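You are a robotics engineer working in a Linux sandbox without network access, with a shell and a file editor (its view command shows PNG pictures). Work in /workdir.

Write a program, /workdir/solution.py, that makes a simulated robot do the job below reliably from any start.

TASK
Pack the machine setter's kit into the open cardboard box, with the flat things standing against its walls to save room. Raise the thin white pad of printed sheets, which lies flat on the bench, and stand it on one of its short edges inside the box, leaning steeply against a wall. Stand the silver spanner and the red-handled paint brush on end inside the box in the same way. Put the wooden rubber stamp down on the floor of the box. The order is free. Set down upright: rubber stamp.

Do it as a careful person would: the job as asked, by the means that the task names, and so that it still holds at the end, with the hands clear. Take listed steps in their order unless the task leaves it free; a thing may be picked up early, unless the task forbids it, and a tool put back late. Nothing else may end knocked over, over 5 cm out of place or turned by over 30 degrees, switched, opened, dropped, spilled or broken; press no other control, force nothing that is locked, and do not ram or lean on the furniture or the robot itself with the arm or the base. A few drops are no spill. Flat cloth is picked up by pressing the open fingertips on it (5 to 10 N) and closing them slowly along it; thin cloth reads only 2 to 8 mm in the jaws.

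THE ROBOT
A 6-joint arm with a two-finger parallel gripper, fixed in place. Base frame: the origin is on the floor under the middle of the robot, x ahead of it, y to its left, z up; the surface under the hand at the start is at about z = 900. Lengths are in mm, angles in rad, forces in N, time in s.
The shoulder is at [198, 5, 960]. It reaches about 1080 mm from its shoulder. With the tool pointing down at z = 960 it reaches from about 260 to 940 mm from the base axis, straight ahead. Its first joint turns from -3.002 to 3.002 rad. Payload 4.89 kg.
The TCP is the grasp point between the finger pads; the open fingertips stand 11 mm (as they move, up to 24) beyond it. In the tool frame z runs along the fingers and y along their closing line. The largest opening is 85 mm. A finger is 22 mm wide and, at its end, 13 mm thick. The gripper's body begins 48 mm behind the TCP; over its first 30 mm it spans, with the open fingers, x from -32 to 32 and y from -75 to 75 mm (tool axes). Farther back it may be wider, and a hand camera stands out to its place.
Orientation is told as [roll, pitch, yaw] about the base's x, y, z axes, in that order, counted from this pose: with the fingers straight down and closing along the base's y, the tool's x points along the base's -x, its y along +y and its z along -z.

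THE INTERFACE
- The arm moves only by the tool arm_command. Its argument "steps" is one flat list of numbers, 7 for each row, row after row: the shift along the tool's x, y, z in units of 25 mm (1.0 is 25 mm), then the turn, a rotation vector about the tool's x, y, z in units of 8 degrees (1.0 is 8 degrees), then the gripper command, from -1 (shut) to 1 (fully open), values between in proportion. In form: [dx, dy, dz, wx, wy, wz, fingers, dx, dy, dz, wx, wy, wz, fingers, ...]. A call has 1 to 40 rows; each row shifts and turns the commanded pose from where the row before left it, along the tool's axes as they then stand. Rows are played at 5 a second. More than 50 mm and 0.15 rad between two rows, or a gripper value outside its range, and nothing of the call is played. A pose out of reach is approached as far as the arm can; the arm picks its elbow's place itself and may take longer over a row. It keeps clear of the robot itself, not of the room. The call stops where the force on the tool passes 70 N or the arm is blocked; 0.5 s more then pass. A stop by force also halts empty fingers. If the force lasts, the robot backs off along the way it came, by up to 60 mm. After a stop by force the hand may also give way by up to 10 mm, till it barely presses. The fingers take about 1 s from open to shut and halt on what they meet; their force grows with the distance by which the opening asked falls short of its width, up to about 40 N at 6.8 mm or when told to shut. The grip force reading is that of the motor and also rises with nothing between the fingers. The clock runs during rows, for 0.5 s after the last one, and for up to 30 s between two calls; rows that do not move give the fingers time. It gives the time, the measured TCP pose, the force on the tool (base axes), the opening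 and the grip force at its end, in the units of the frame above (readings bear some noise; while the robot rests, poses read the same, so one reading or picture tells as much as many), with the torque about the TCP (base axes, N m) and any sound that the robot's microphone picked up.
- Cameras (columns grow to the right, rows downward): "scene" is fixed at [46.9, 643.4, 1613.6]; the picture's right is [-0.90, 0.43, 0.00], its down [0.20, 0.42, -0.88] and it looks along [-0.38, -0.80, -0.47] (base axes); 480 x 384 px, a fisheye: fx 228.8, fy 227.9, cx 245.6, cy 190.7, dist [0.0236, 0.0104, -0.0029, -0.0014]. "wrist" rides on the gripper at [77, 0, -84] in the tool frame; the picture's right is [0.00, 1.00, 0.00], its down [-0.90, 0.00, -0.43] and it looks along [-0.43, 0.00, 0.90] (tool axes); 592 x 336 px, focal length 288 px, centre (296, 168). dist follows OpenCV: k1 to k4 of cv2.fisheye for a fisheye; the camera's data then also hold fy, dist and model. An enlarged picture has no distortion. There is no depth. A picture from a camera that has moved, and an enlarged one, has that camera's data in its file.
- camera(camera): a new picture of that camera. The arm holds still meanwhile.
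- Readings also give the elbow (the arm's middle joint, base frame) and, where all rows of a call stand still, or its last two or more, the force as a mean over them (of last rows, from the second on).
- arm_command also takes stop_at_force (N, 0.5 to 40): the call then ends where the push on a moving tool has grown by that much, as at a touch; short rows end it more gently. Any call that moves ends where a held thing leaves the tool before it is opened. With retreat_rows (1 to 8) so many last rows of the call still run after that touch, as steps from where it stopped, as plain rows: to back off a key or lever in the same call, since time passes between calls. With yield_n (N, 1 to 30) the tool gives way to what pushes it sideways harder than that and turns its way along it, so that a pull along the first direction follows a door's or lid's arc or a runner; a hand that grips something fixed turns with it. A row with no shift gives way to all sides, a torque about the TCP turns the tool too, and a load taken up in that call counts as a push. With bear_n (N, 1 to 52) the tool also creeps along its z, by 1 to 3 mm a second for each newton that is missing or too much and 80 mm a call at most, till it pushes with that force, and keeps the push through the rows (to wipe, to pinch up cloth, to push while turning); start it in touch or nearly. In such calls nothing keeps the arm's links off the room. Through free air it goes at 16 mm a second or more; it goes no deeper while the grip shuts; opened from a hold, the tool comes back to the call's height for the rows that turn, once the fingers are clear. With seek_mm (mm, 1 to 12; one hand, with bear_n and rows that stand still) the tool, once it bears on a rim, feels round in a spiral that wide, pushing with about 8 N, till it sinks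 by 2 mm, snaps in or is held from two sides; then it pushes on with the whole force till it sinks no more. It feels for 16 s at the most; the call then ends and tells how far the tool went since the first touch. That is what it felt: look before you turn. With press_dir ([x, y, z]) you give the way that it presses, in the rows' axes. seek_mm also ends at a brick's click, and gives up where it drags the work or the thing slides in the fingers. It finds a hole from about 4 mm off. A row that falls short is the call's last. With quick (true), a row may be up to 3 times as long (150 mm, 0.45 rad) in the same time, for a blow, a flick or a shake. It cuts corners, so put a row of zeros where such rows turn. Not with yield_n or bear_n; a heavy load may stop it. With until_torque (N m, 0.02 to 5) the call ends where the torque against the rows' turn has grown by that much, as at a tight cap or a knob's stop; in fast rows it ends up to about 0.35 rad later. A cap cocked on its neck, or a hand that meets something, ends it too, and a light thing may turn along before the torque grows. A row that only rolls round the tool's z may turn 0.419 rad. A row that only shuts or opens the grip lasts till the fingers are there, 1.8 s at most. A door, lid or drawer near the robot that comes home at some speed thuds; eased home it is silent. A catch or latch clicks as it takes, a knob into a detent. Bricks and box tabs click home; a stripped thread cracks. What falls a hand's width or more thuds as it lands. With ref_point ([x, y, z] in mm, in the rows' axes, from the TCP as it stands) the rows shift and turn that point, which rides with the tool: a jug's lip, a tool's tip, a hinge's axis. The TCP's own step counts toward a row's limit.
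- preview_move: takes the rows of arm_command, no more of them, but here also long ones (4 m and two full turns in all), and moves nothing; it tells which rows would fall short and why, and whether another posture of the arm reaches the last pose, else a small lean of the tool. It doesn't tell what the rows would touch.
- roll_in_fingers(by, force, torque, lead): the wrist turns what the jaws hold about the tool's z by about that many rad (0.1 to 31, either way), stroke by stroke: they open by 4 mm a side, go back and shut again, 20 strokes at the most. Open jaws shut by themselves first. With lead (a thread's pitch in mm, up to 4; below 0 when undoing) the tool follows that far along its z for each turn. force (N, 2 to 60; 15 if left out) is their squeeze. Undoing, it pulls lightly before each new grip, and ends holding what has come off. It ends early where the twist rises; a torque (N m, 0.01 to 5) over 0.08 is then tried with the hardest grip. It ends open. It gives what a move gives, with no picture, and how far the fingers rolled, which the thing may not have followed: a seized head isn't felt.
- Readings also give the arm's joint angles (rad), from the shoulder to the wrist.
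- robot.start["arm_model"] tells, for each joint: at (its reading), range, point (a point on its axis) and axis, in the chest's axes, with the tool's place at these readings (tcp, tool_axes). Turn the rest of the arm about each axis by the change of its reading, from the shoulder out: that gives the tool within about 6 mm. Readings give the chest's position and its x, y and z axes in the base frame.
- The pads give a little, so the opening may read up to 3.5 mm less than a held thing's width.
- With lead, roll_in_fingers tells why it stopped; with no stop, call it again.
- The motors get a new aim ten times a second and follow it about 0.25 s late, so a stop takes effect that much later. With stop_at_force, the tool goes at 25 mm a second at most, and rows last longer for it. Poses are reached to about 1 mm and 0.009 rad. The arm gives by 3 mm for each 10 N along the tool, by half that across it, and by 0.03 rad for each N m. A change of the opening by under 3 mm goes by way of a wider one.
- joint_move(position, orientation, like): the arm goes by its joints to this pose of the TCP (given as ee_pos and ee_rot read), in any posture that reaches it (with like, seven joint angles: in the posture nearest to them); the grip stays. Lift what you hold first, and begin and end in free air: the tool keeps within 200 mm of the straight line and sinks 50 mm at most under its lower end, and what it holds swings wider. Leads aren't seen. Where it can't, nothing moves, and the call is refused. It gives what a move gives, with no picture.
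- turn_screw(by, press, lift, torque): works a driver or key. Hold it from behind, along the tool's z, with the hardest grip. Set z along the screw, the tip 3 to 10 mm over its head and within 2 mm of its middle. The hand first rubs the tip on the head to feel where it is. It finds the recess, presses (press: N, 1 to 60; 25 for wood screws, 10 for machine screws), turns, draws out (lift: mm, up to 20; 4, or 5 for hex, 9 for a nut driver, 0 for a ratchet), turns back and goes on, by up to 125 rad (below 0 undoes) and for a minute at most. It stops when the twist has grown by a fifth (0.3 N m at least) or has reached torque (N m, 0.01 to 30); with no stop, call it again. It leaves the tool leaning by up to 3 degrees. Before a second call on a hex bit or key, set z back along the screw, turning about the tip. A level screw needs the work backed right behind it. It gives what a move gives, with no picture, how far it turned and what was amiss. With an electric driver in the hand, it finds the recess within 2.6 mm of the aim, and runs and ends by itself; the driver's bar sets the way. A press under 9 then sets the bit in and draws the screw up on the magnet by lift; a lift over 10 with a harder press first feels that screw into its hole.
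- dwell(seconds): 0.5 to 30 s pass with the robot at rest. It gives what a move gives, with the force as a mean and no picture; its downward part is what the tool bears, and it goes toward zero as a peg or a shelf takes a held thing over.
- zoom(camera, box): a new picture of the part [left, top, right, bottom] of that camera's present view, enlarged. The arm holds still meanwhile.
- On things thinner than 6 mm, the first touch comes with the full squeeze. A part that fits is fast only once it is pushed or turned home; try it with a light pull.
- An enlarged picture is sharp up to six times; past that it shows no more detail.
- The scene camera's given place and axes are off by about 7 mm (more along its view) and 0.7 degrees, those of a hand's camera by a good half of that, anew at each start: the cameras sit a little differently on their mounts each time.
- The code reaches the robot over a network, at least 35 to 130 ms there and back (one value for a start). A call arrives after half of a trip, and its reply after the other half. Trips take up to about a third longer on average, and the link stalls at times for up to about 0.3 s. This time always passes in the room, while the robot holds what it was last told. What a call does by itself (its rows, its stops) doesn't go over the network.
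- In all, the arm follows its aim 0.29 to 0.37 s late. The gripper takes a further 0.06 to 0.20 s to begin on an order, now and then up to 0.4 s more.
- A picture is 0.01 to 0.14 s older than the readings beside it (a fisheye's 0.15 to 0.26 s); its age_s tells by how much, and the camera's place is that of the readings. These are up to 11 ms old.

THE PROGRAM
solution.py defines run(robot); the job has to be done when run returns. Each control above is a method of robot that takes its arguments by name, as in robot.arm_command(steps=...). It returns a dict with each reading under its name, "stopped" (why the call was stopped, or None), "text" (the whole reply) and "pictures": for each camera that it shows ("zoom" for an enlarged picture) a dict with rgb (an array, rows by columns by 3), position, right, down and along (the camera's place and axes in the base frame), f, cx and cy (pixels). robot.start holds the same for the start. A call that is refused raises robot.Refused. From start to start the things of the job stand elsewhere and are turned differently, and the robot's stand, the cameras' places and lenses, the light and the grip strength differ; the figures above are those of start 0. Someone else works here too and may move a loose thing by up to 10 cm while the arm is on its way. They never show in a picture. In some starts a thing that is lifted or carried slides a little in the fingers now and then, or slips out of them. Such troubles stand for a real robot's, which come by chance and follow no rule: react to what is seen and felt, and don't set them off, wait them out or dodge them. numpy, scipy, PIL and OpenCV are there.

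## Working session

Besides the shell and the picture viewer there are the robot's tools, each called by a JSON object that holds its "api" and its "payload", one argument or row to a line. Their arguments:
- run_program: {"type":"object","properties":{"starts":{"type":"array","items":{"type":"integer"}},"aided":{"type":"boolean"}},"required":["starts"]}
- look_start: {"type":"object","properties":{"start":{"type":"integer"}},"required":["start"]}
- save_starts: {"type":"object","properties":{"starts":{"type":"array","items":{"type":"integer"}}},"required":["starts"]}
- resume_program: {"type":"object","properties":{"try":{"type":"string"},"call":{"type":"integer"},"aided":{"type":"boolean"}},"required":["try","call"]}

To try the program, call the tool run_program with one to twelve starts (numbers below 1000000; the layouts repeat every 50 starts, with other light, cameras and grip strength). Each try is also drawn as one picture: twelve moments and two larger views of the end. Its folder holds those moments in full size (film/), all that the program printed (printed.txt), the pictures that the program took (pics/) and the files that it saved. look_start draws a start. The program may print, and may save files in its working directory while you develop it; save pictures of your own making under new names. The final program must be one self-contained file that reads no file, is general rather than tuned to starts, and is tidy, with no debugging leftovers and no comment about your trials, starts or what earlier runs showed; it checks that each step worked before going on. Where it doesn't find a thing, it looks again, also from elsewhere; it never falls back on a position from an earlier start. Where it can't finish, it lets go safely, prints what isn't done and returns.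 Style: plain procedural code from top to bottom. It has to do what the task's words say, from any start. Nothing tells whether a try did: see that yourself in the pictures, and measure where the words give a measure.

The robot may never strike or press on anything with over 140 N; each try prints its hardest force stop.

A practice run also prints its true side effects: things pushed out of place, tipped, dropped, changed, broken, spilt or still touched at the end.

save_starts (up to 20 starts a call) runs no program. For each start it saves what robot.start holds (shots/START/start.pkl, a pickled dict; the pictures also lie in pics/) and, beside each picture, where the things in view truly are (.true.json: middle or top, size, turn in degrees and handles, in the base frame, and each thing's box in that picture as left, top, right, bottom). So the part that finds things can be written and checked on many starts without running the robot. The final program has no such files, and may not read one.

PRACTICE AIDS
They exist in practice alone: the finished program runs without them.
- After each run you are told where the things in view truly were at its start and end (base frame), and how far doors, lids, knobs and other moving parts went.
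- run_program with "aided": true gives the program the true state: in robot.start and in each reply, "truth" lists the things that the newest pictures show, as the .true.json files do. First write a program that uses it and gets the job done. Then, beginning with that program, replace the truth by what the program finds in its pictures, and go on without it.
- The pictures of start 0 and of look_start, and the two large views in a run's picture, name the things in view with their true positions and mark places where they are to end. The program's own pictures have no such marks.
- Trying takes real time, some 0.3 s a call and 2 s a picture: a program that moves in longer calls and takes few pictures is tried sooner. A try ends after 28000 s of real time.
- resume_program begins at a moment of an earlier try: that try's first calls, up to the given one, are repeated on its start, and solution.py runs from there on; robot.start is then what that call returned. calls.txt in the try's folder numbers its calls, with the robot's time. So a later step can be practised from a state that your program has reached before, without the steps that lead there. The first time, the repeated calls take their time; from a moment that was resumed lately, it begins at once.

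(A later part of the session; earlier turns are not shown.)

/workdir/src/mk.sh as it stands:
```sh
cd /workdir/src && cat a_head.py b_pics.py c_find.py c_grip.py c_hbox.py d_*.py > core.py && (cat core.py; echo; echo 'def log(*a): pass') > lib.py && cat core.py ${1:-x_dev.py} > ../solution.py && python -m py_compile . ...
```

```bash
cd /workdir/src; cat c_grip.py c_hbox.py; cat st.py lg.sh dv.py t7.py; ls /workdir/runs | tail -30; du -sh /workdir/runs
```

```text
def box_in_place(views):
    """Whether the box's rim shows where it is thought to be, on each side that the views see from within."""
    rim = shifted(job.box, (RIM_Z - BENCH_Z) * EZ)
    rings = np.array([outline("box", grown, 240) for grown in range(-9, 10, 3)])
    points, normals = placed(rim, rings * [1, 1, 0]), rings[0, :, 2]
    steps, counts = 0, 0
    for view in views:
        spots = pixels(view, points)
        x, y = (rings[0, :, :2] - within(rim, view.pose[:3, 3])[:2]).T
        seen = (sample(np.float32(beside_held(view)), spots).min(0) > 0.99) & (x * np.cos(normals) + y * np.sin(normals) > 15)
        wood = sample(warmth(blur(log_colour(view), 0.7)), spots)
        steps, counts = steps + (wood[:-2] - wood[2:]) * seen, counts + seen
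    sides = [side for side in np.round(normals / (np.pi / 2)) % 4 == np.arange(4)[:, None] if counts[side].sum() > 8]
    contrasts = [steps[:, side].sum(1).max() / counts[side].sum() for side in sides]
    log("rim", np.array(contrasts) * 100)
    return min(contrasts, default=0) > SURE["rim"]


def close_looks(name, rest=np.eye(3)):
    """What a thing looks like from near: rows of x, y, direction, trait, weight and z; the stamp may be tipped by `rest`."""
    def circle(x, radius, span=3.0, middle=np.pi):
        angles = middle + np.linspace(-span, span, 20)
        return np.column_stack([x + radius * np.cos(angles), radius * np.sin(angles), angles])

    rim = outline(name, -0.5 * (name == "brush"), 120)
    if name == "spanner":
        notch = placed(flat_pose(74, 0, 105 * DEG, 15 * DEG), block(range(-1, 12, 2), (-6.5, 6.5), [0]))
        cues = [("edge", 0.25, rim[np.abs(rim[:, 0] + 3) < 58], 0.5), ("edge", 0.35, circle(74, 14.3, 2.5, 195 * DEG), 1.5),
                ("edge", 0.1, notch, 1), ("edge", 0.05, circle(74.5, 6.2, 1.0, 195 * DEG), 2),
                ("edge", 0.15, circle(-76.5, 10.5), 3), ("edge", 0.2, circle(-76.5, 7.3), 2)]
        for weight, xs in ((0.15, range(41, 49)), (0.15, range(-27, 13, 2)), (-0.25, [*range(16, 37, 2), 52, 54, 56]),
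                           (-0.05, range(-45, -31, 2))):
            cues += [(trait, weight, block(xs, (-1.5, 1.5), [0]), 1.5) for trait in ("edge", "busy")]
    elif name == "brush":
        handle = (rim[:, 0] > -100) & (rim[:, 0] < 12)
        across = np.arange(-18, 19, 4)
        cues = [("edge", 0.35, rim[rim[:, 0] > -100], 1.5), ("edge", 0.15, circle(-96.5, 13, 1.3), 10),
                ("edge", 0.1, block([14], across, [0]), 8.5), ("edge", 0.1, block([52.5], across, [0]), 7),
                ("edge", 0.15, circle(-100.5, 3.4), 9),
                ("red", 0.25, outline(name, -2.5, 120)[handle], 1.5), ("red", -0.25, outline(name, 1.5, 120)[handle], 1.5),
                ("red", 0.1, block([11.5], across, [0]), 8.5), ("red", -0.1, block([16.5], across, [0]), 8.5)]
    elif name == "pad":
        cues = [("edge", 1.0, rim, 3)]
    else:
        corners, knob = block((-31, 31), (-16, 16), (-36, -22)) @ rest.T, KNOB_Z * rest[:, 2]
        top = corners[np.argsort(corners[:, 2])[4:]]
        rim[:, :2] = rim[:, :2] * np.ptp(top[:, :2], axis=0) / SIZE[name][:2] + top[:, :2].mean(0)
        cues = [("edge", 0.6, rim[np.linalg.norm(rim[:, :2] - knob[:2], axis=1) > 21], top[:, 2].mean()),
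                ("edge", 0.4, circle(0, KNOB_RADIUS) + knob * [1, 1, 0], knob[2])]
        if rest[2, 2] < 0.5:
            way = np.arctan2(knob[1], knob[0])
            neck = [(x, side * np.interp(x, [-6, 16], [8, 15]), way + side * (1.57 + 0.3 * (x > -6)))
                    for x, side in product(range(-18, 17, 4), (-1, 1))]
            cues[1:] = [("edge", 0.15, circle(0, KNOB_RADIUS, 1.6, way) + knob * [1, 1, 0], knob[2]),
                        ("edge", 0.25, neck @ turn(EZ, way).T, 0)]
    return probe_rows(cues)


def close_maps(view, mask, faint=False):
    """Where a view is seen, red and busy, and its edges' directions; with faint, shading counts less and fine edges more."""
    colour = blur(log_colour(view), 0.6)
    grey = colour.mean(2, keepdims=True)
    traits = traits_of(colour - grey + 3.5 * (grey - blur(grey, 2.0)[..., None]) if faint else colour, 0)
    return np.dstack(traits[[0, 1, -3, -2, -1]]) * mask[..., None]


def close_likeness(looks, view, maps, poses):
    """How well a thing that has these looks fits the maps of a view, for each of these poses."""
    points = looks[:, [0, 1, 5]]
    ahead = points + np.column_stack([-np.sin(looks[:, 2]), np.cos(looks[:, 2]), 0 * looks[:, 2]])
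    spots = pixels(view, placed(poses, points))
    u, v = np.moveaxis(unit(pixels(view, placed(poses, ahead)) - spots), -1, 0)
    seen, red, busy, straight, diagonal = np.moveaxis(sample(maps, spots), -1, 0)
    edge = straight * (v * v - u * u) - diagonal * 2 * u * v + 0.25 * (1 - seen)
    traits = [looks[:, 3] == TRAITS.index(trait) for trait in ("red", "busy")]
    return np.select(traits, [red, busy], edge) @ looks[:, 4]


def fit_close(name, view, poses_for, grids, costs):
    """The likeliest (likeness, numbers) for a thing, among the poses that poses_for makes of rows of numbers.

    grids holds the values to try for each number, and costs how much less likely a unit of it is.
    """
    looks, maps = close_looks(name), close_maps(view, view.free)

    def likeness(numbers):
        return close_likeness(looks, view, maps, poses_for(numbers)) - np.abs(numbers) @ costs

    steps = np.array([grid[1] - grid[0] for grid in grids])
    trials = np.array(list(product(*grids)))
    scores = np.concatenate([likeness(part) for part in np.array_split(trials, len(trials) // 1000 + 1)])
    fits = [climb(lambda x: likeness(x[None] * steps)[0], trial / steps, 0.7) * steps for trial in trials[np.argsort(-scores)[:6]]]
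    return max(((likeness(fit[None])[0], fit) for fit in fits), key=lambda entry: entry[0])


def spanner_both_ways(view, T):
    """Close fits (likeness, pose) of a spanner that lies about at T, either way round; only the good ones."""
    grids = [np.arange(-14, 15, 2), np.arange(-3, 4, 1.5), np.arange(-2, 3)]
    for start in (T, T @ flat_pose(0, 0, 0, np.pi)):
        def poses(numbers):
            return start @ pose(numbers * [1, 1, 0], turn(EZ, numbers[:, 2] * DEG))
        likeness, numbers = fit_close("spanner", view, poses, grids, np.zeros(3))
        if likeness > 0.64:
            yield likeness, poses(numbers[None])[0]


def grip_seen(view, doubt):
    """How the spanner or the brush now sits in the fingers, in which it can pivot and slide: (likeness, grip)."""
    pivot = pose(within(job.grip, [0, 0, tip_z(job.width) - 4]) * EX)
    centred = pose(job.grip[:3, 3] * [1, 0, 1], tool_axes(job.grip[:3, 2] * [1, 0, 1], job.grip[:3, 1] * EY))

    def grips(numbers):
        pitch, yaw, along, aside = numbers.T
        swing = pose(np.zeros(3), turn(EY, pitch * DEG) @ turn(EZ, yaw * DEG))
        return centred @ pivot @ swing @ pose(np.outer(along, EX) + np.outer(aside, EY)) @ np.linalg.inv(pivot)

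    grids = [np.arange(-10, 37, 2), np.arange(-3, 4, 1.5), np.arange(-15, 31, 3), np.arange(-1, 2)]
    costs = doubt * np.array([0.002, 0.003, 0.001, 0.01])
    likeness, numbers = fit_close(job.held, view, lambda numbers: view.tool @ grips(numbers), grids, costs)
    job.dbg = numbers
    return likeness, grips(numbers[None])[0]


def seen_in_box(name, view):
    """How a packed thing stands, near where it was left: (likeness, pose)."""
    rest = job.things[name]
    foot = rest[:3, 3] - SIZE[name][0] / 2 * rest[2, 0] * rest[:3, 0]

    def poses(numbers):
        x, y, yaw, lean = numbers.T
        swing = turn(EZ, yaw * DEG) @ turn(rest[:3, 1], lean * DEG)
        return pose(foot + np.outer(x, EX) + np.outer(y, EY), swing) @ shifted(rest, -foot)

    grids = [np.arange(-15, 16, 2.5), np.arange(-15, 16, 2.5), np.arange(-6, 7, 6), np.arange(-6, 7, 2)]
    likeness, numbers = fit_close(name, view, poses, grids, [0.002, 0.002, 0.003, 0.003])
    job.dbg = numbers
    return likeness, poses(numbers[None])[0]


def in_box(T, margin=0.0):
    return np.all(np.abs(within(job.box, T[:3, 3])[:2]) < BOX_HALF + margin)


def resting_in_box(balls, numbers):
    """Poses in which a body rests within the box's walls, for rows of x, y, yaw, pitch, roll and lift."""
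    x, y, yaw, pitch, roll, lift = numbers.T
    axes = turn(EZ, yaw) @ turn(EY, pitch) @ turn(EX, roll)
    points = balls[:, :3] @ np.swapaxes(axes, 1, 2)
    low, high = (points - balls[:, 3:]).min(1), (points + balls[:, 3:]).max(1)
    slack = BOX_HALF + np.maximum(high[:, 2:] - low[:, 2:] - 190, 0) / 2 + 3
    place = np.clip(np.column_stack([x, y]), -slack - low[:, :2], slack - high[:, :2])
    return job.box @ pose(np.column_stack([place, FLOOR_Z - BENCH_Z - low[:, 2] + np.maximum(lift, 0)]), axes)


def into_box(view, but):
    """Mask of the pixels that show the inside of the box, without its creases and what is packed but one thing."""
    corners = block(*np.outer(BOX_HALF + 1, (-1, 1)), (FLOOR_Z - BENCH_Z, RIM_Z - BENCH_Z))
    mask = np.zeros_like(view.free)
    blot(mask, view, placed(job.box, corners), 1)
    spots = np.int32(pixels(view, placed(job.box, corners)))
    for a, b in zip(*np.nonzero((corners[:, None] != corners).sum(2) == 1)):
        cv2.line(mask, spots[a], spots[b], 0, 9)
    for name in job.packed - {but}:
        balls = moved_balls(job.things[name], thing_balls(name))
        radii = (balls[:, 3] + 7) * view.lens[0, 0] / within(view.pose, balls[:, :3])[:, 2]
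        for spot, radius in zip(pixels(view, balls[:, :3]), radii):
            cv2.circle(mask, np.int32(spot), int(radius), 0, -1)
    return mask * view.free


def unpropped(balls, poses):
    """A cost for standing steeply without leaning on a wall."""
    points = placed(np.linalg.inv(job.box) @ poses, balls[:, :3])
    upper = points[..., 2] > points[..., 2].mean(1, keepdims=True)
    free = np.where(upper, (BOX_HALF - np.abs(points[..., :2])).min(-1) - balls[:, 3], 50).min(1)
    return 0.005 * np.maximum(free - 3, 0) * ramp(poses[:, 2, 3] - FLOOR_Z, 52, 65)


def match_in_box(name, views, rest):
    """The likeliest (likeness, pose) of a thing anywhere in the box: many guesses, bred on ever sharper maps."""
    maps = [close_maps(view, into_box(view, name), True) for view in views]
    looks, balls = close_looks(name, rest), thing_balls(name)
    balls = moved_balls(pose([0, 0, 0], rest), balls) if name == "stamp" else balls[np.abs(balls[:, 0]) > 0.7 * balls[-1, 0]]

    def likeness(probes, hazy, poses):
        total = -unpropped(balls, poses)
        for view, layers in zip(views, hazy):
            ray = np.einsum("ni,nij->nj", view.pose[:3, 3] - poses[:, :3, 3], poses[:, :3, :3])
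            broadside = np.interp(np.abs(unit(ray[:, 1:])[:, 1]), [0, 0.6], [0.3, 1])
            total = total + close_likeness(probes, view, layers, poses) * broadside / len(views)
        return total

    free = np.array([1, 1, 1] + [name != "stamp"] * 3)
    steps = np.array([1, 1, 0.015, 0.015, 0.04, 0.6])
    guesses = job.dice.uniform(-1, 1, (10000 if name == "stamp" else 100000, 6)) * [*BOX_HALF, np.pi, 1.57, 1.57, 0] * free
    guesses[:, 3:5] *= job.dice.uniform(size=(len(guesses), 2)) < [0.7, 0.4]
    for haze, every, kept in ((5, 8, 1500), (4, 6, 800), (3, 4, 400), (2, 1, 200), (1.5, 1, 100), (1, 1, 40), (0.6, 1, 10)):
        hazy = [blur(layers, haze) for layers in maps]
        probes = looks[looks[:, 4] > 0][::every] if every > 1 else looks
        scores = np.concatenate([likeness(probes, hazy, resting_in_box(balls, part))
                                 for part in np.array_split(guesses, len(guesses) // 1000 + 1)])
        best = guesses[np.argsort(-scores)]
        best = best[np.sort(np.unique(np.round(best / (2 * haze * steps)), axis=0, return_index=True)[1])[:kept]]
        guesses = np.vstack([best] + [best + job.dice.normal(0, haze * steps, best.shape) * free for _ in range(6000 // kept)])
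    return scores.max(), resting_in_box(balls, best[:1])[0] @ pose([0, 0, 0], rest)
import sys,glob,re
for a in sys.argv[1:]:
  for f in sorted(glob.glob(f'/workdir/runs/{a}*/log.txt'),key=lambda f:(f[14:17],int(re.search(r'start(\d+)',f)[1]))):
    L=open(f).read().splitlines(); out=[]
    for l in L:
        l=l.strip(); w=l.split()
        if len(w)<2: continue
        if 'STOP' in l and 'held None' in l and 'left the tool' in l: continue
        if 'STOP' in l or 'SLIP' in l or 'setback' in l or 'CRASH' in l: out.append(re.sub(r'stopped in row \d+: |; the commanded pose is now the measured one \[\]','',l)[:170])
        elif w[1]=='floor' and (w[2]!='True' or abs(float(w[3]))>7): out.append(l)
        elif w[1]=='touch' and abs(float(w[2]))>2: out.append(l)
        elif w[1]=='shut' and abs(float(w[2])-float(w[3]))>4: out.append(l)
        elif w[1]=='rim' and min([float(x) for x in re.findall(r'-?[\d.]+',l.split('rim')[1])] or [0])<50: out.append(l)
        elif w[1]=='inbox' and float(w[3])<0.4: out.append(l)
        elif w[1]=='grip' and (float(re.search(r'\] ([\d.]+)',l)[1])>9 or float(w[2])<0.35): out.append(l)
        elif w[1]=='spot' and (m:=re.search(r'err \[\s*(\S+)\s+(\S+?)\s*\] (\S+)',l)) and (max(abs(float(m[1])),abs(float(m[2])))>8 or (abs(float(m[3]))>8 and w[2] not in('stamp','pad'))) and float(w[3])>0.4 or w[1]=='spot' and float(w[3])<0.55: out.append(l)
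    moves=' '.join(l.split()[2][:2]+':'+l.split()[3][:2] for l in L if ' move ' in l)
    print(f.split('/')[3],L[-1].split()[0],moves,re.sub(r"[{}'(),\[\]]|\.0",'',L[-1].split('TRUE')[1]))
    for o in out: print('    ',o)
# lg.sh run from to
awk -v a=$2 -v b=$3 '$1>=a && $1<=b' /workdir/runs/*$1/log.txt | grep -v -E "OTHER|spot box|held None| rim | inbox [a-z]+ (0\.[4-9]|1\.)| held [a-z]+$" | sed -E 's/(pic[0-9]+ ){3}//; s/stopped in row [0-9]+: //; s/; the commanded pose is now the measured one//; s/ +/ /g; s/\.[0-9]+ /  /;s/  / /' | cut -c1-${4:-130}
import sys,pickle,time
sys.path.insert(0,'/workdir/src')
import numpy as np, cv2
NAMES={"pad of moulding recipe sheets":"pad","open cardboard box":"box","carton":"floor","spanner":"spanner","paint brush":"brush","rubber stamp":"stamp"}
def load(n,job):
    d=pickle.load(open(f'/workdir/data/cal{n}.pkl','rb'))
    job.__dict__.update(camera_fix=d['fix'],calibrated=True,things={},bench=d['bench'],bench_ends=d['ends'],width=0,held=None)
    import lib; lib.balance_white(d['views'])
    tr={}
    for v in d['views']:
        for t in v.truth or []:
            if t['name'] in NAMES: tr[NAMES[t['name']]]=t
    return d['views'],d['pts'],tr
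def why(Q,gap,name=None,grip=None,touching=False):
    import lib as L
    if Q is None: return 'unreachable'
    poses,corners=L.arm_frames(Q); links,lr=L.link_balls(corners)
    hand,tips=L.hand_balls(gap),L.finger_balls(gap)
    if grip is not None: tips=np.vstack([tips,L.moved_balls(grip,L.thing_balls(name))])
    balls=np.vstack([tips,hand]); points=np.concatenate([L.placed(poses,balls[:,:3]),links],1)
    radii=np.concatenate([balls[:,3],lr]); out=[]
    for k,f in (('bench',L.from_bench(points)),('box',L.from_box(points)),('mast',L.from_mast(points)),('other',L.from_others(points,name))):
        f=f-radii
        if touching and k in('bench','box'): f[:,:len(tips)]=np.inf
        i,j=np.unravel_index(f.argmin(),f.shape)
        out.append((f[i,j],f"{k} {f[i,j]:.0f} row {i}/{len(Q)} {balls[j].round() if j<len(balls) else 'link%d'%(j-len(balls))} at {L.within(L.job.bench,points[i,j]).round()}"))
    return min(out)[1]+f' total {L.room_at(Q,gap,name,grip,touching).min():.0f}'
def state(r,n):
    import lib as L, glob
    f=sorted(glob.glob(f'/workdir/runs/*{r}/state{n}.pkl'))[-1]; L.job.__dict__.update(pickle.load(open(f,'rb'))); L.job.packed=set(L.job.packed)
def setup(n):
    import lib as L; job=L.job
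    views,pts,tr=load(n,job)
    t=tr.get('floor') or tr['box']; c=t.get('centre',t.get('top')); job.box=L.flat_pose(c[0],c[1],900,np.radians(t['yaw']))
    job.things={k:L.flat_pose(*tr[k]['centre'],np.radians(tr[k]['yaw'])) for k in L.SIZE}; job.packed=set()
    points=pts[(pts[:,2]>910)&L.on_bench(pts,-12)]; job.points=points[L.cKDTree(points).query(points,14)[0][:,-1]<9]
    job.points=job.points[(L.from_box(job.points)>25)&(np.abs(L.within(job.box,job.points)[:,:2])>L.BOX_HALF).any(1)]
    L.map_clutter()
    return views,tr
def dump(r):
    import glob
    f=sorted(glob.glob(f'/workdir/runs/{r}/dump.pkl')+glob.glob(f'/workdir/runs/*_start{r}/dump.pkl'))[-1]
    d=pickle.load(open(f,'rb'))
    for v in d['views']:
        if v.rgb.ndim<3: v.rgb=cv2.imdecode(v.rgb,1); v.free=cv2.imdecode(v.free,0)
    return d
from dv import *
from lib import *
def d(T): return None if T is None else (round(T[0,3]), round(np.degrees(np.arccos(-T[2,2]))), 'up' if T[2,0]>=-1e-6 else 'down')
def b(w): return (*within(job.bench,w[:3,3])[:2].round().tolist(),round(np.degrees(wrap(yaw_of(w)-yaw_of(job.bench)))))
for n in sys.argv[1:]:
    setup(n); job.dice=np.random.default_rng(1); job.aim=pose([200,-500,1300],TOOL_DOWN)
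    for name in ('stamp','brush','spanner','pad'):
        t0=time.time(); o=f'{n} {name} {b(job.things[name])} '
        for _ in range(3):
            m=next_move(name)
            if m is None: o+='NONE'; break
            k,p=m
            if k=='slide': job.things[name]=p.way[-1]; o+=f'slide {p.gap} {d(p.press)} {len(p.way)} {b(p.way[-1])} '
            elif k=='shift': job.things[name]=plan_set_down(name,np.linalg.inv(p)).rest; o+=f'shift {d(p)} {b(job.things[name])} '
            else:
                grip=p.grip if k=='pinch' else np.linalg.inv(p); o+=f'{k} {d(p) if k=="take" else ""} '
                q=plan_place(name,grip,7) or plan_place(name,grip,3)
                o+=f'place {"NONE" if q is None else within(job.box,q.rest[:3,3])[:2].round()}'
                if q: job.things[name]=q.rest; job.packed.add(name)
                break
        print(o,round(time.time()-t0,1),flush=True)
021_start2
022_start101
022_start108
022_start109
022_start112
022_start113
022_start114
022_start115
022_start116
022_start117
022_start118
023_start119
023_start121
023_start124
023_start125
023_start126
023_start129
023_start130
023_start131
024_start130
025_start130
026_start130
027_start100
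027_start102
027_start103
027_start104
027_start105
028_start105
028_start106
028_start107
3.0G	/workdir/runs
```

```bash
cd /workdir/src; sh mk.sh; grep -H -E "STOP.*(left the tool|thud)" /workdir/runs/0{1[5-9],2[0-6]}*/log.txt | grep -v "held None" | sed -E 's/.*runs\///; s/\/log.txt//; s/stopped in row [0-9]+: //; s/; the commanded pose is now the measured one//' | cut -c1-190 | head -60
```

```text
015_start10: 270.2 call129 STOP the held thing left the tool [] rows 3 p [406.1, 439.5, 921.5]
015_start11: 218.2 call102 STOP the held thing left the tool [] rows 3 p [535.2, -109.5, 921.6]
015_start2: 186.9 call83 STOP the held thing left the tool [] rows 5 p [398.2, 677.7, 996.1]
015_start2: 249.8 call116 STOP the held thing left the tool [] rows 3 p [357.8, 297.0, 921.7]
015_start2: 282.9 call127 STOP the held thing left the tool [] rows 34 p [467.0, 127.5, 1368.5]
015_start3: 196.8 call89 STOP the held thing left the tool [] rows 3 p [962.9, 140.4, 924.2]
015_start3: 260.9 call121 STOP the held thing left the tool [] rows 3 p [522.9, -115.0, 923.6]
015_start4: 219.1 call102 STOP the held thing left the tool [] rows 3 p [404.2, 390.8, 921.4]
015_start6: 199.3 call96 STOP the held thing left the tool [] rows 12 p [984.6, 271.7, 925.1]
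015_start6: 217.6 call111 STOP the held thing left the tool [] rows 3 p [959.1, 208.0, 925.0]
015_start6: 273.8 call141 STOP the held thing left the tool [] rows 3 p [497.8, -76.7, 921.9]
015_start7: 401.9 call186 STOP the held thing left the tool [] rows 3 p [422.9, -135.5, 924.6]
021_start2: 165.4 call65 STOP the held thing left the tool [] rows 40 p [528.1, 484.2, 1029.2] w 0.0 held brush since 5.4
021_start2: 216.5 call86 STOP the held thing left the tool [] rows 5 p [646.5, -36.3, 1132.6] w 0.0 held brush since 30.3
021_start2: 352.2 call169 STOP the held thing left the tool [] rows 5 p [427.5, 728.4, 995.1] w 0.1 held spanner since 3.6
021_start2: 475.2 call214 STOP the held thing left the tool [] rows 32 p [531.1, 213.5, 1304.3] w 0.0 held pad since 10.8
022_start108:  92.5 call41 STOP the held thing left the tool [] rows 5 p [392.8, -562.9, 1027.5] w 0.0 held stamp since 3.6
022_start108: 125.7 call55 STOP the held thing left the tool [] rows 17 p [520.3, -114.1, 1155.5] w 0.1 held stamp since 12.7
022_start108: 486.5 call227 STOP the held thing left the tool [] rows 5 p [528.9, 702.0, 996.1] w 0.0 held spanner since 3.6
022_start108: 608.6 call275 STOP the held thing left the tool [] rows 40 p [608.6, -75.2, 1204.1] w 0.0 held spanner since 70.7
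022_start108: 736.0 call335 STOP the held thing left the tool [] rows 38 p [463.0, 158.1, 1151.8] w 0.1 held pad since 10.6
022_start109: 144.2 call58 STOP the held thing left the tool [] rows 13 p [525.7, 413.4, 1179.0] w 0.2 held stamp since 20.5
022_start118:  97.9 call44 STOP the held thing left the tool [] rows 18 p [578.2, -215.4, 1327.5] w 0.1 held stamp since 14.9
023_start129: 106.0 call45 STOP the held thing left the tool [] rows 40 p [655.8, -74.6, 1134.8] w 0.0 held stamp since 19.6
023_start129: 304.3 call178 STOP the held thing left the tool [] rows 5 p [625.6, 496.9, 962.1] w 0.2 held brush since 3.4
023_start129: 344.9 call196 STOP the held thing left the tool [] rows 26 p [746.9, -53.5, 1169.1] w 0.1 held brush since 20.9
023_start129: 513.2 call297 STOP the held thing left the tool [] rows 40 p [611.8, 421.9, 1072.0] w 0.0 held spanner since 7.6
```

```bash
cd /workdir/src; python st.py 022 023 024 025 026 | grep -v "^  " | cut -c1-200; ls /workdir/data | head -70 | tr '\n' ' '
```

```text
022_start101 392.4 st:ta br:sh br:ta sp:sh sp:ta pa:sl pa:pi  pad: 106 906 1050 spanner: 75 905 1076 brush: 75 905 1122 stamp: 0 906 984
022_start108 1201.2 st:ta st:ta br:ta sp:sh sp:sh sp:ta sp:ta sp:sh sp:ta sp:sl pa:sl pa:pi sp:sl sp:sl  pad: 180 900 906 brush: 73 904 1120 stamp: 89 905 938 spanner: 179 904 915
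022_start109 640.5 st:sh st:ta br:sh br:ta sp:sh sp:ta sp:ta pa:sl pa:pi  pad: 0 900 906 spanner: 76 905 1076 brush: 77 905 1123 stamp: 108 887 970
022_start112 423.3 st:ta br:sh br:ta sp:sh sp:ta pa:sl pa:pi  pad: 107 906 1049 spanner: 74 905 1075 brush: 77 905 1123 stamp: 0 906 984
022_start113 389.8 st:ta br:ta sp:ta pa:sl pa:sl pa:pi  pad: 107 906 1049 spanner: 76 905 1076 brush: 74 904 1121 stamp: 0 906 984
022_start114 336.4 st:ta br:ta br:ta sp:ta pa:sl pa:pi  pad: 107 906 1049 spanner: 76 905 1077 brush: 78 905 1124 stamp: 0 906 984
022_start115 527.1 st:ta st:ta br:sh br:ta sp:sh sp:ta pa:sl pa:pi  pad: 106 906 1050 spanner: 75 905 1076 brush: 72 904 1119 stamp: 0 906 984
022_start116 401.4 st:ta br:ta sp:ta pa:sl pa:pi pa:sl pa:pi  pad: 105 906 1051 spanner: 75 905 1076 brush: 80 905 1125 stamp: 0 906 984
022_start117 448.5 st:ta st:ta st:ta st:ta st:ta st:ta st:ta st:ta st:ta st:ta st:ta br:ta sp:ta pa:sl pa:pi  pad: 106 906 1050 spanner: 75 905 1076 brush: 76 905 1122 stamp: 0 906 984
022_start118 509.4 st:ta br:ta sp:sh sp:ta pa:sl pa:pi  pad: 70 1122 1263 spanner: 76 906 1077 brush: 77 905 1123 stamp: 89 905 938
023_start119 625.0 st:ta br:ta sp:sl sp:sl sp:ta pa:sl pa:pi  pad: 106 906 1050 spanner: 89 954 1129 brush: 75 904 1122 stamp: 0 906 984
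023_start121 592.1 st:ta br:ta sp:sh sp:ta pa:sl pa:pi  pad: 107 906 1050 spanner: 74 905 1075 brush: 73 904 1120 stamp: 0 906 984
023_start124 365.0 st:ta br:sh br:ta sp:ta pa:sl pa:pi  pad: 107 906 1049 spanner: 75 905 1075 brush: 74 904 1121 stamp: 0 906 984
023_start125 433.6 st:ta br:sh br:ta sp:sh sp:ta pa:sl pa:pi  pad: 106 906 1050 spanner: 71 905 1073 brush: 75 904 1122 stamp: 0 906 984
023_start126 580.1 br:sh br:ta sp:sl sp:ta pa:sl pa:pi  pad: 72 906 1049 spanner: 77 905 1077 brush: 75 904 1122 stamp: 0 900 978
023_start129 947.0 st:ta br:sh br:ta br:ta sp:sh sp:ta sp:ta pa:sl pa:pi  pad: 14 906 948 spanner: 75 905 1076 brush: 82 905 1126 stamp: 89 905 938
023_start130 814.3 st:ta br:ta br:ta sp:ta sp:ta sp:ta pa:sl pa:pi  pad: 107 906 1049 spanner: 1 904 915 brush: 72 904 1119 stamp: 0 906 984
023_start131 345.1 st:ta br:ta sp:ta pa:sl pa:pi  pad: 106 906 1050 spanner: 77 906 1077 brush: 76 905 1123 stamp: 0 906 984
024_start130 529.9   pad: 0 900 906 spanner: 78 905 1077 brush: 77 905 1123 stamp: 0 906 984
025_start130 853.8   
026_start130 1007.8   
cal0.pkl cal12.pkl cal17.pkl cal20.pkl cal23.pkl cal27.pkl cal28.pkl cal43.pkl cal5.pkl cal9.pkl flat_spanner.pkl held2_brush.pkl held2_spanner.pkl held_spanner.pkl inbox.pkl raw0.pkl raw12.pkl raw17.pkl raw20.pkl raw23.pkl raw27.pkl raw28.pkl raw43.pkl raw5.pkl raw9.pkl 
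```

```bash
cd /workdir/src; sed -i "s/for name in ('stamp','brush','spanner','pad'):/for name in ORDER:/" t7.py; sed -i 's/^ORDER = .*/ORDER = ("brush", "spanner", "stamp", "pad")/' a_head.py; sh mk.sh; (python t7.py 9 27 20 23 43 > /tmp/a.txt &  python t7.py 12 17 5 0 28 > /tmp/b.txt; wait); cat /tmp/a.txt /tmp/b.txt | sed -E 's/\([^)]*\) //g' | cut -c1-120; cat ed.py
```

```text
9 brush shift take place [ -0. -70.] 1.1
9 spanner shift take place [104.  -0.] 1.6
9 stamp shift take place [-0. 15.] 8.0
9 pad slide 72.0 2 pinch  place [-106.    0.] 0.8
27 brush take place [ 0. 70.] 0.1
27 spanner shift take place [104.  -0.] 2.1
27 stamp take place [ -0. -15.] 1.2
27 pad slide 72.0 2 pinch  place [-106.    0.] 0.7
20 brush shift take place [ 0. 70.] 1.0
20 spanner slide 72.0 2 take place [104.  -0.] 0.5
20 stamp take place [ -0. -15.] 0.9
20 pad slide 72.0 2 pinch  place [-106.   -0.] 0.8
23 brush shift take place [ -0. -70.] 1.3
23 spanner take place [104.   0.] 0.2
23 stamp take place [-0. 15.] 4.2
23 pad slide 72.0 3 pinch  place [-106.    0.] 0.5
43 brush take place [ 0. 70.] 0.2
43 spanner shift take place [-104.    0.] 0.8
43 stamp take place [  0. -15.] 5.9
43 pad slide 72.0 2 pinch  place [106.   0.] 1.3
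12 brush shift take place [ 0. 70.] 0.8
12 spanner shift take place [104.  -0.] 0.8
12 stamp take place [  0. -15.] 4.6
12 pad slide 72.0 2 pinch  place [-106.   -0.] 0.6
17 brush take place [ -0. -70.] 0.1
17 spanner take place [104.  12.] 0.8
17 stamp NONE 3.1
17 pad slide 72.0 2 pinch  place [30. 76.] 2.1
5 brush take place [ 0. 70.] 0.1
5 spanner take place [104.   0.] 0.2
5 stamp take place [-40. -15.] 6.5
5 pad slide 72.0 2 pinch  place [-106.    0.] 1.2
0 brush take place [-0. 70.] 0.1
0 spanner shift take place [104.   0.] 0.6
0 stamp take place [ -0. -15.] 4.9
0 pad slide 72.0 2 pinch  place NONE 1.7
28 brush shift take place [ 0. 70.] 0.4
28 spanner shift take place [104.  -0.] 1.3
28 stamp shift take place [-40. -15.] 13.6
28 pad slide 72.0 2 pinch  place [-106.    0.] 1.4
def edit(f,*pairs):
    s=open('/workdir/src/'+f).read()
    for a,b in pairs:
        if isinstance(a,tuple): a=s[s.index(a[0]):s.index(a[1],s.index(a[0]))] if a[1] else s[s.index(a[0]):]
        assert s.count(a)==1,(f,s.count(a),a)
        s=s.replace(a,b)
    open('/workdir/src/'+f,'w').write(s)
```

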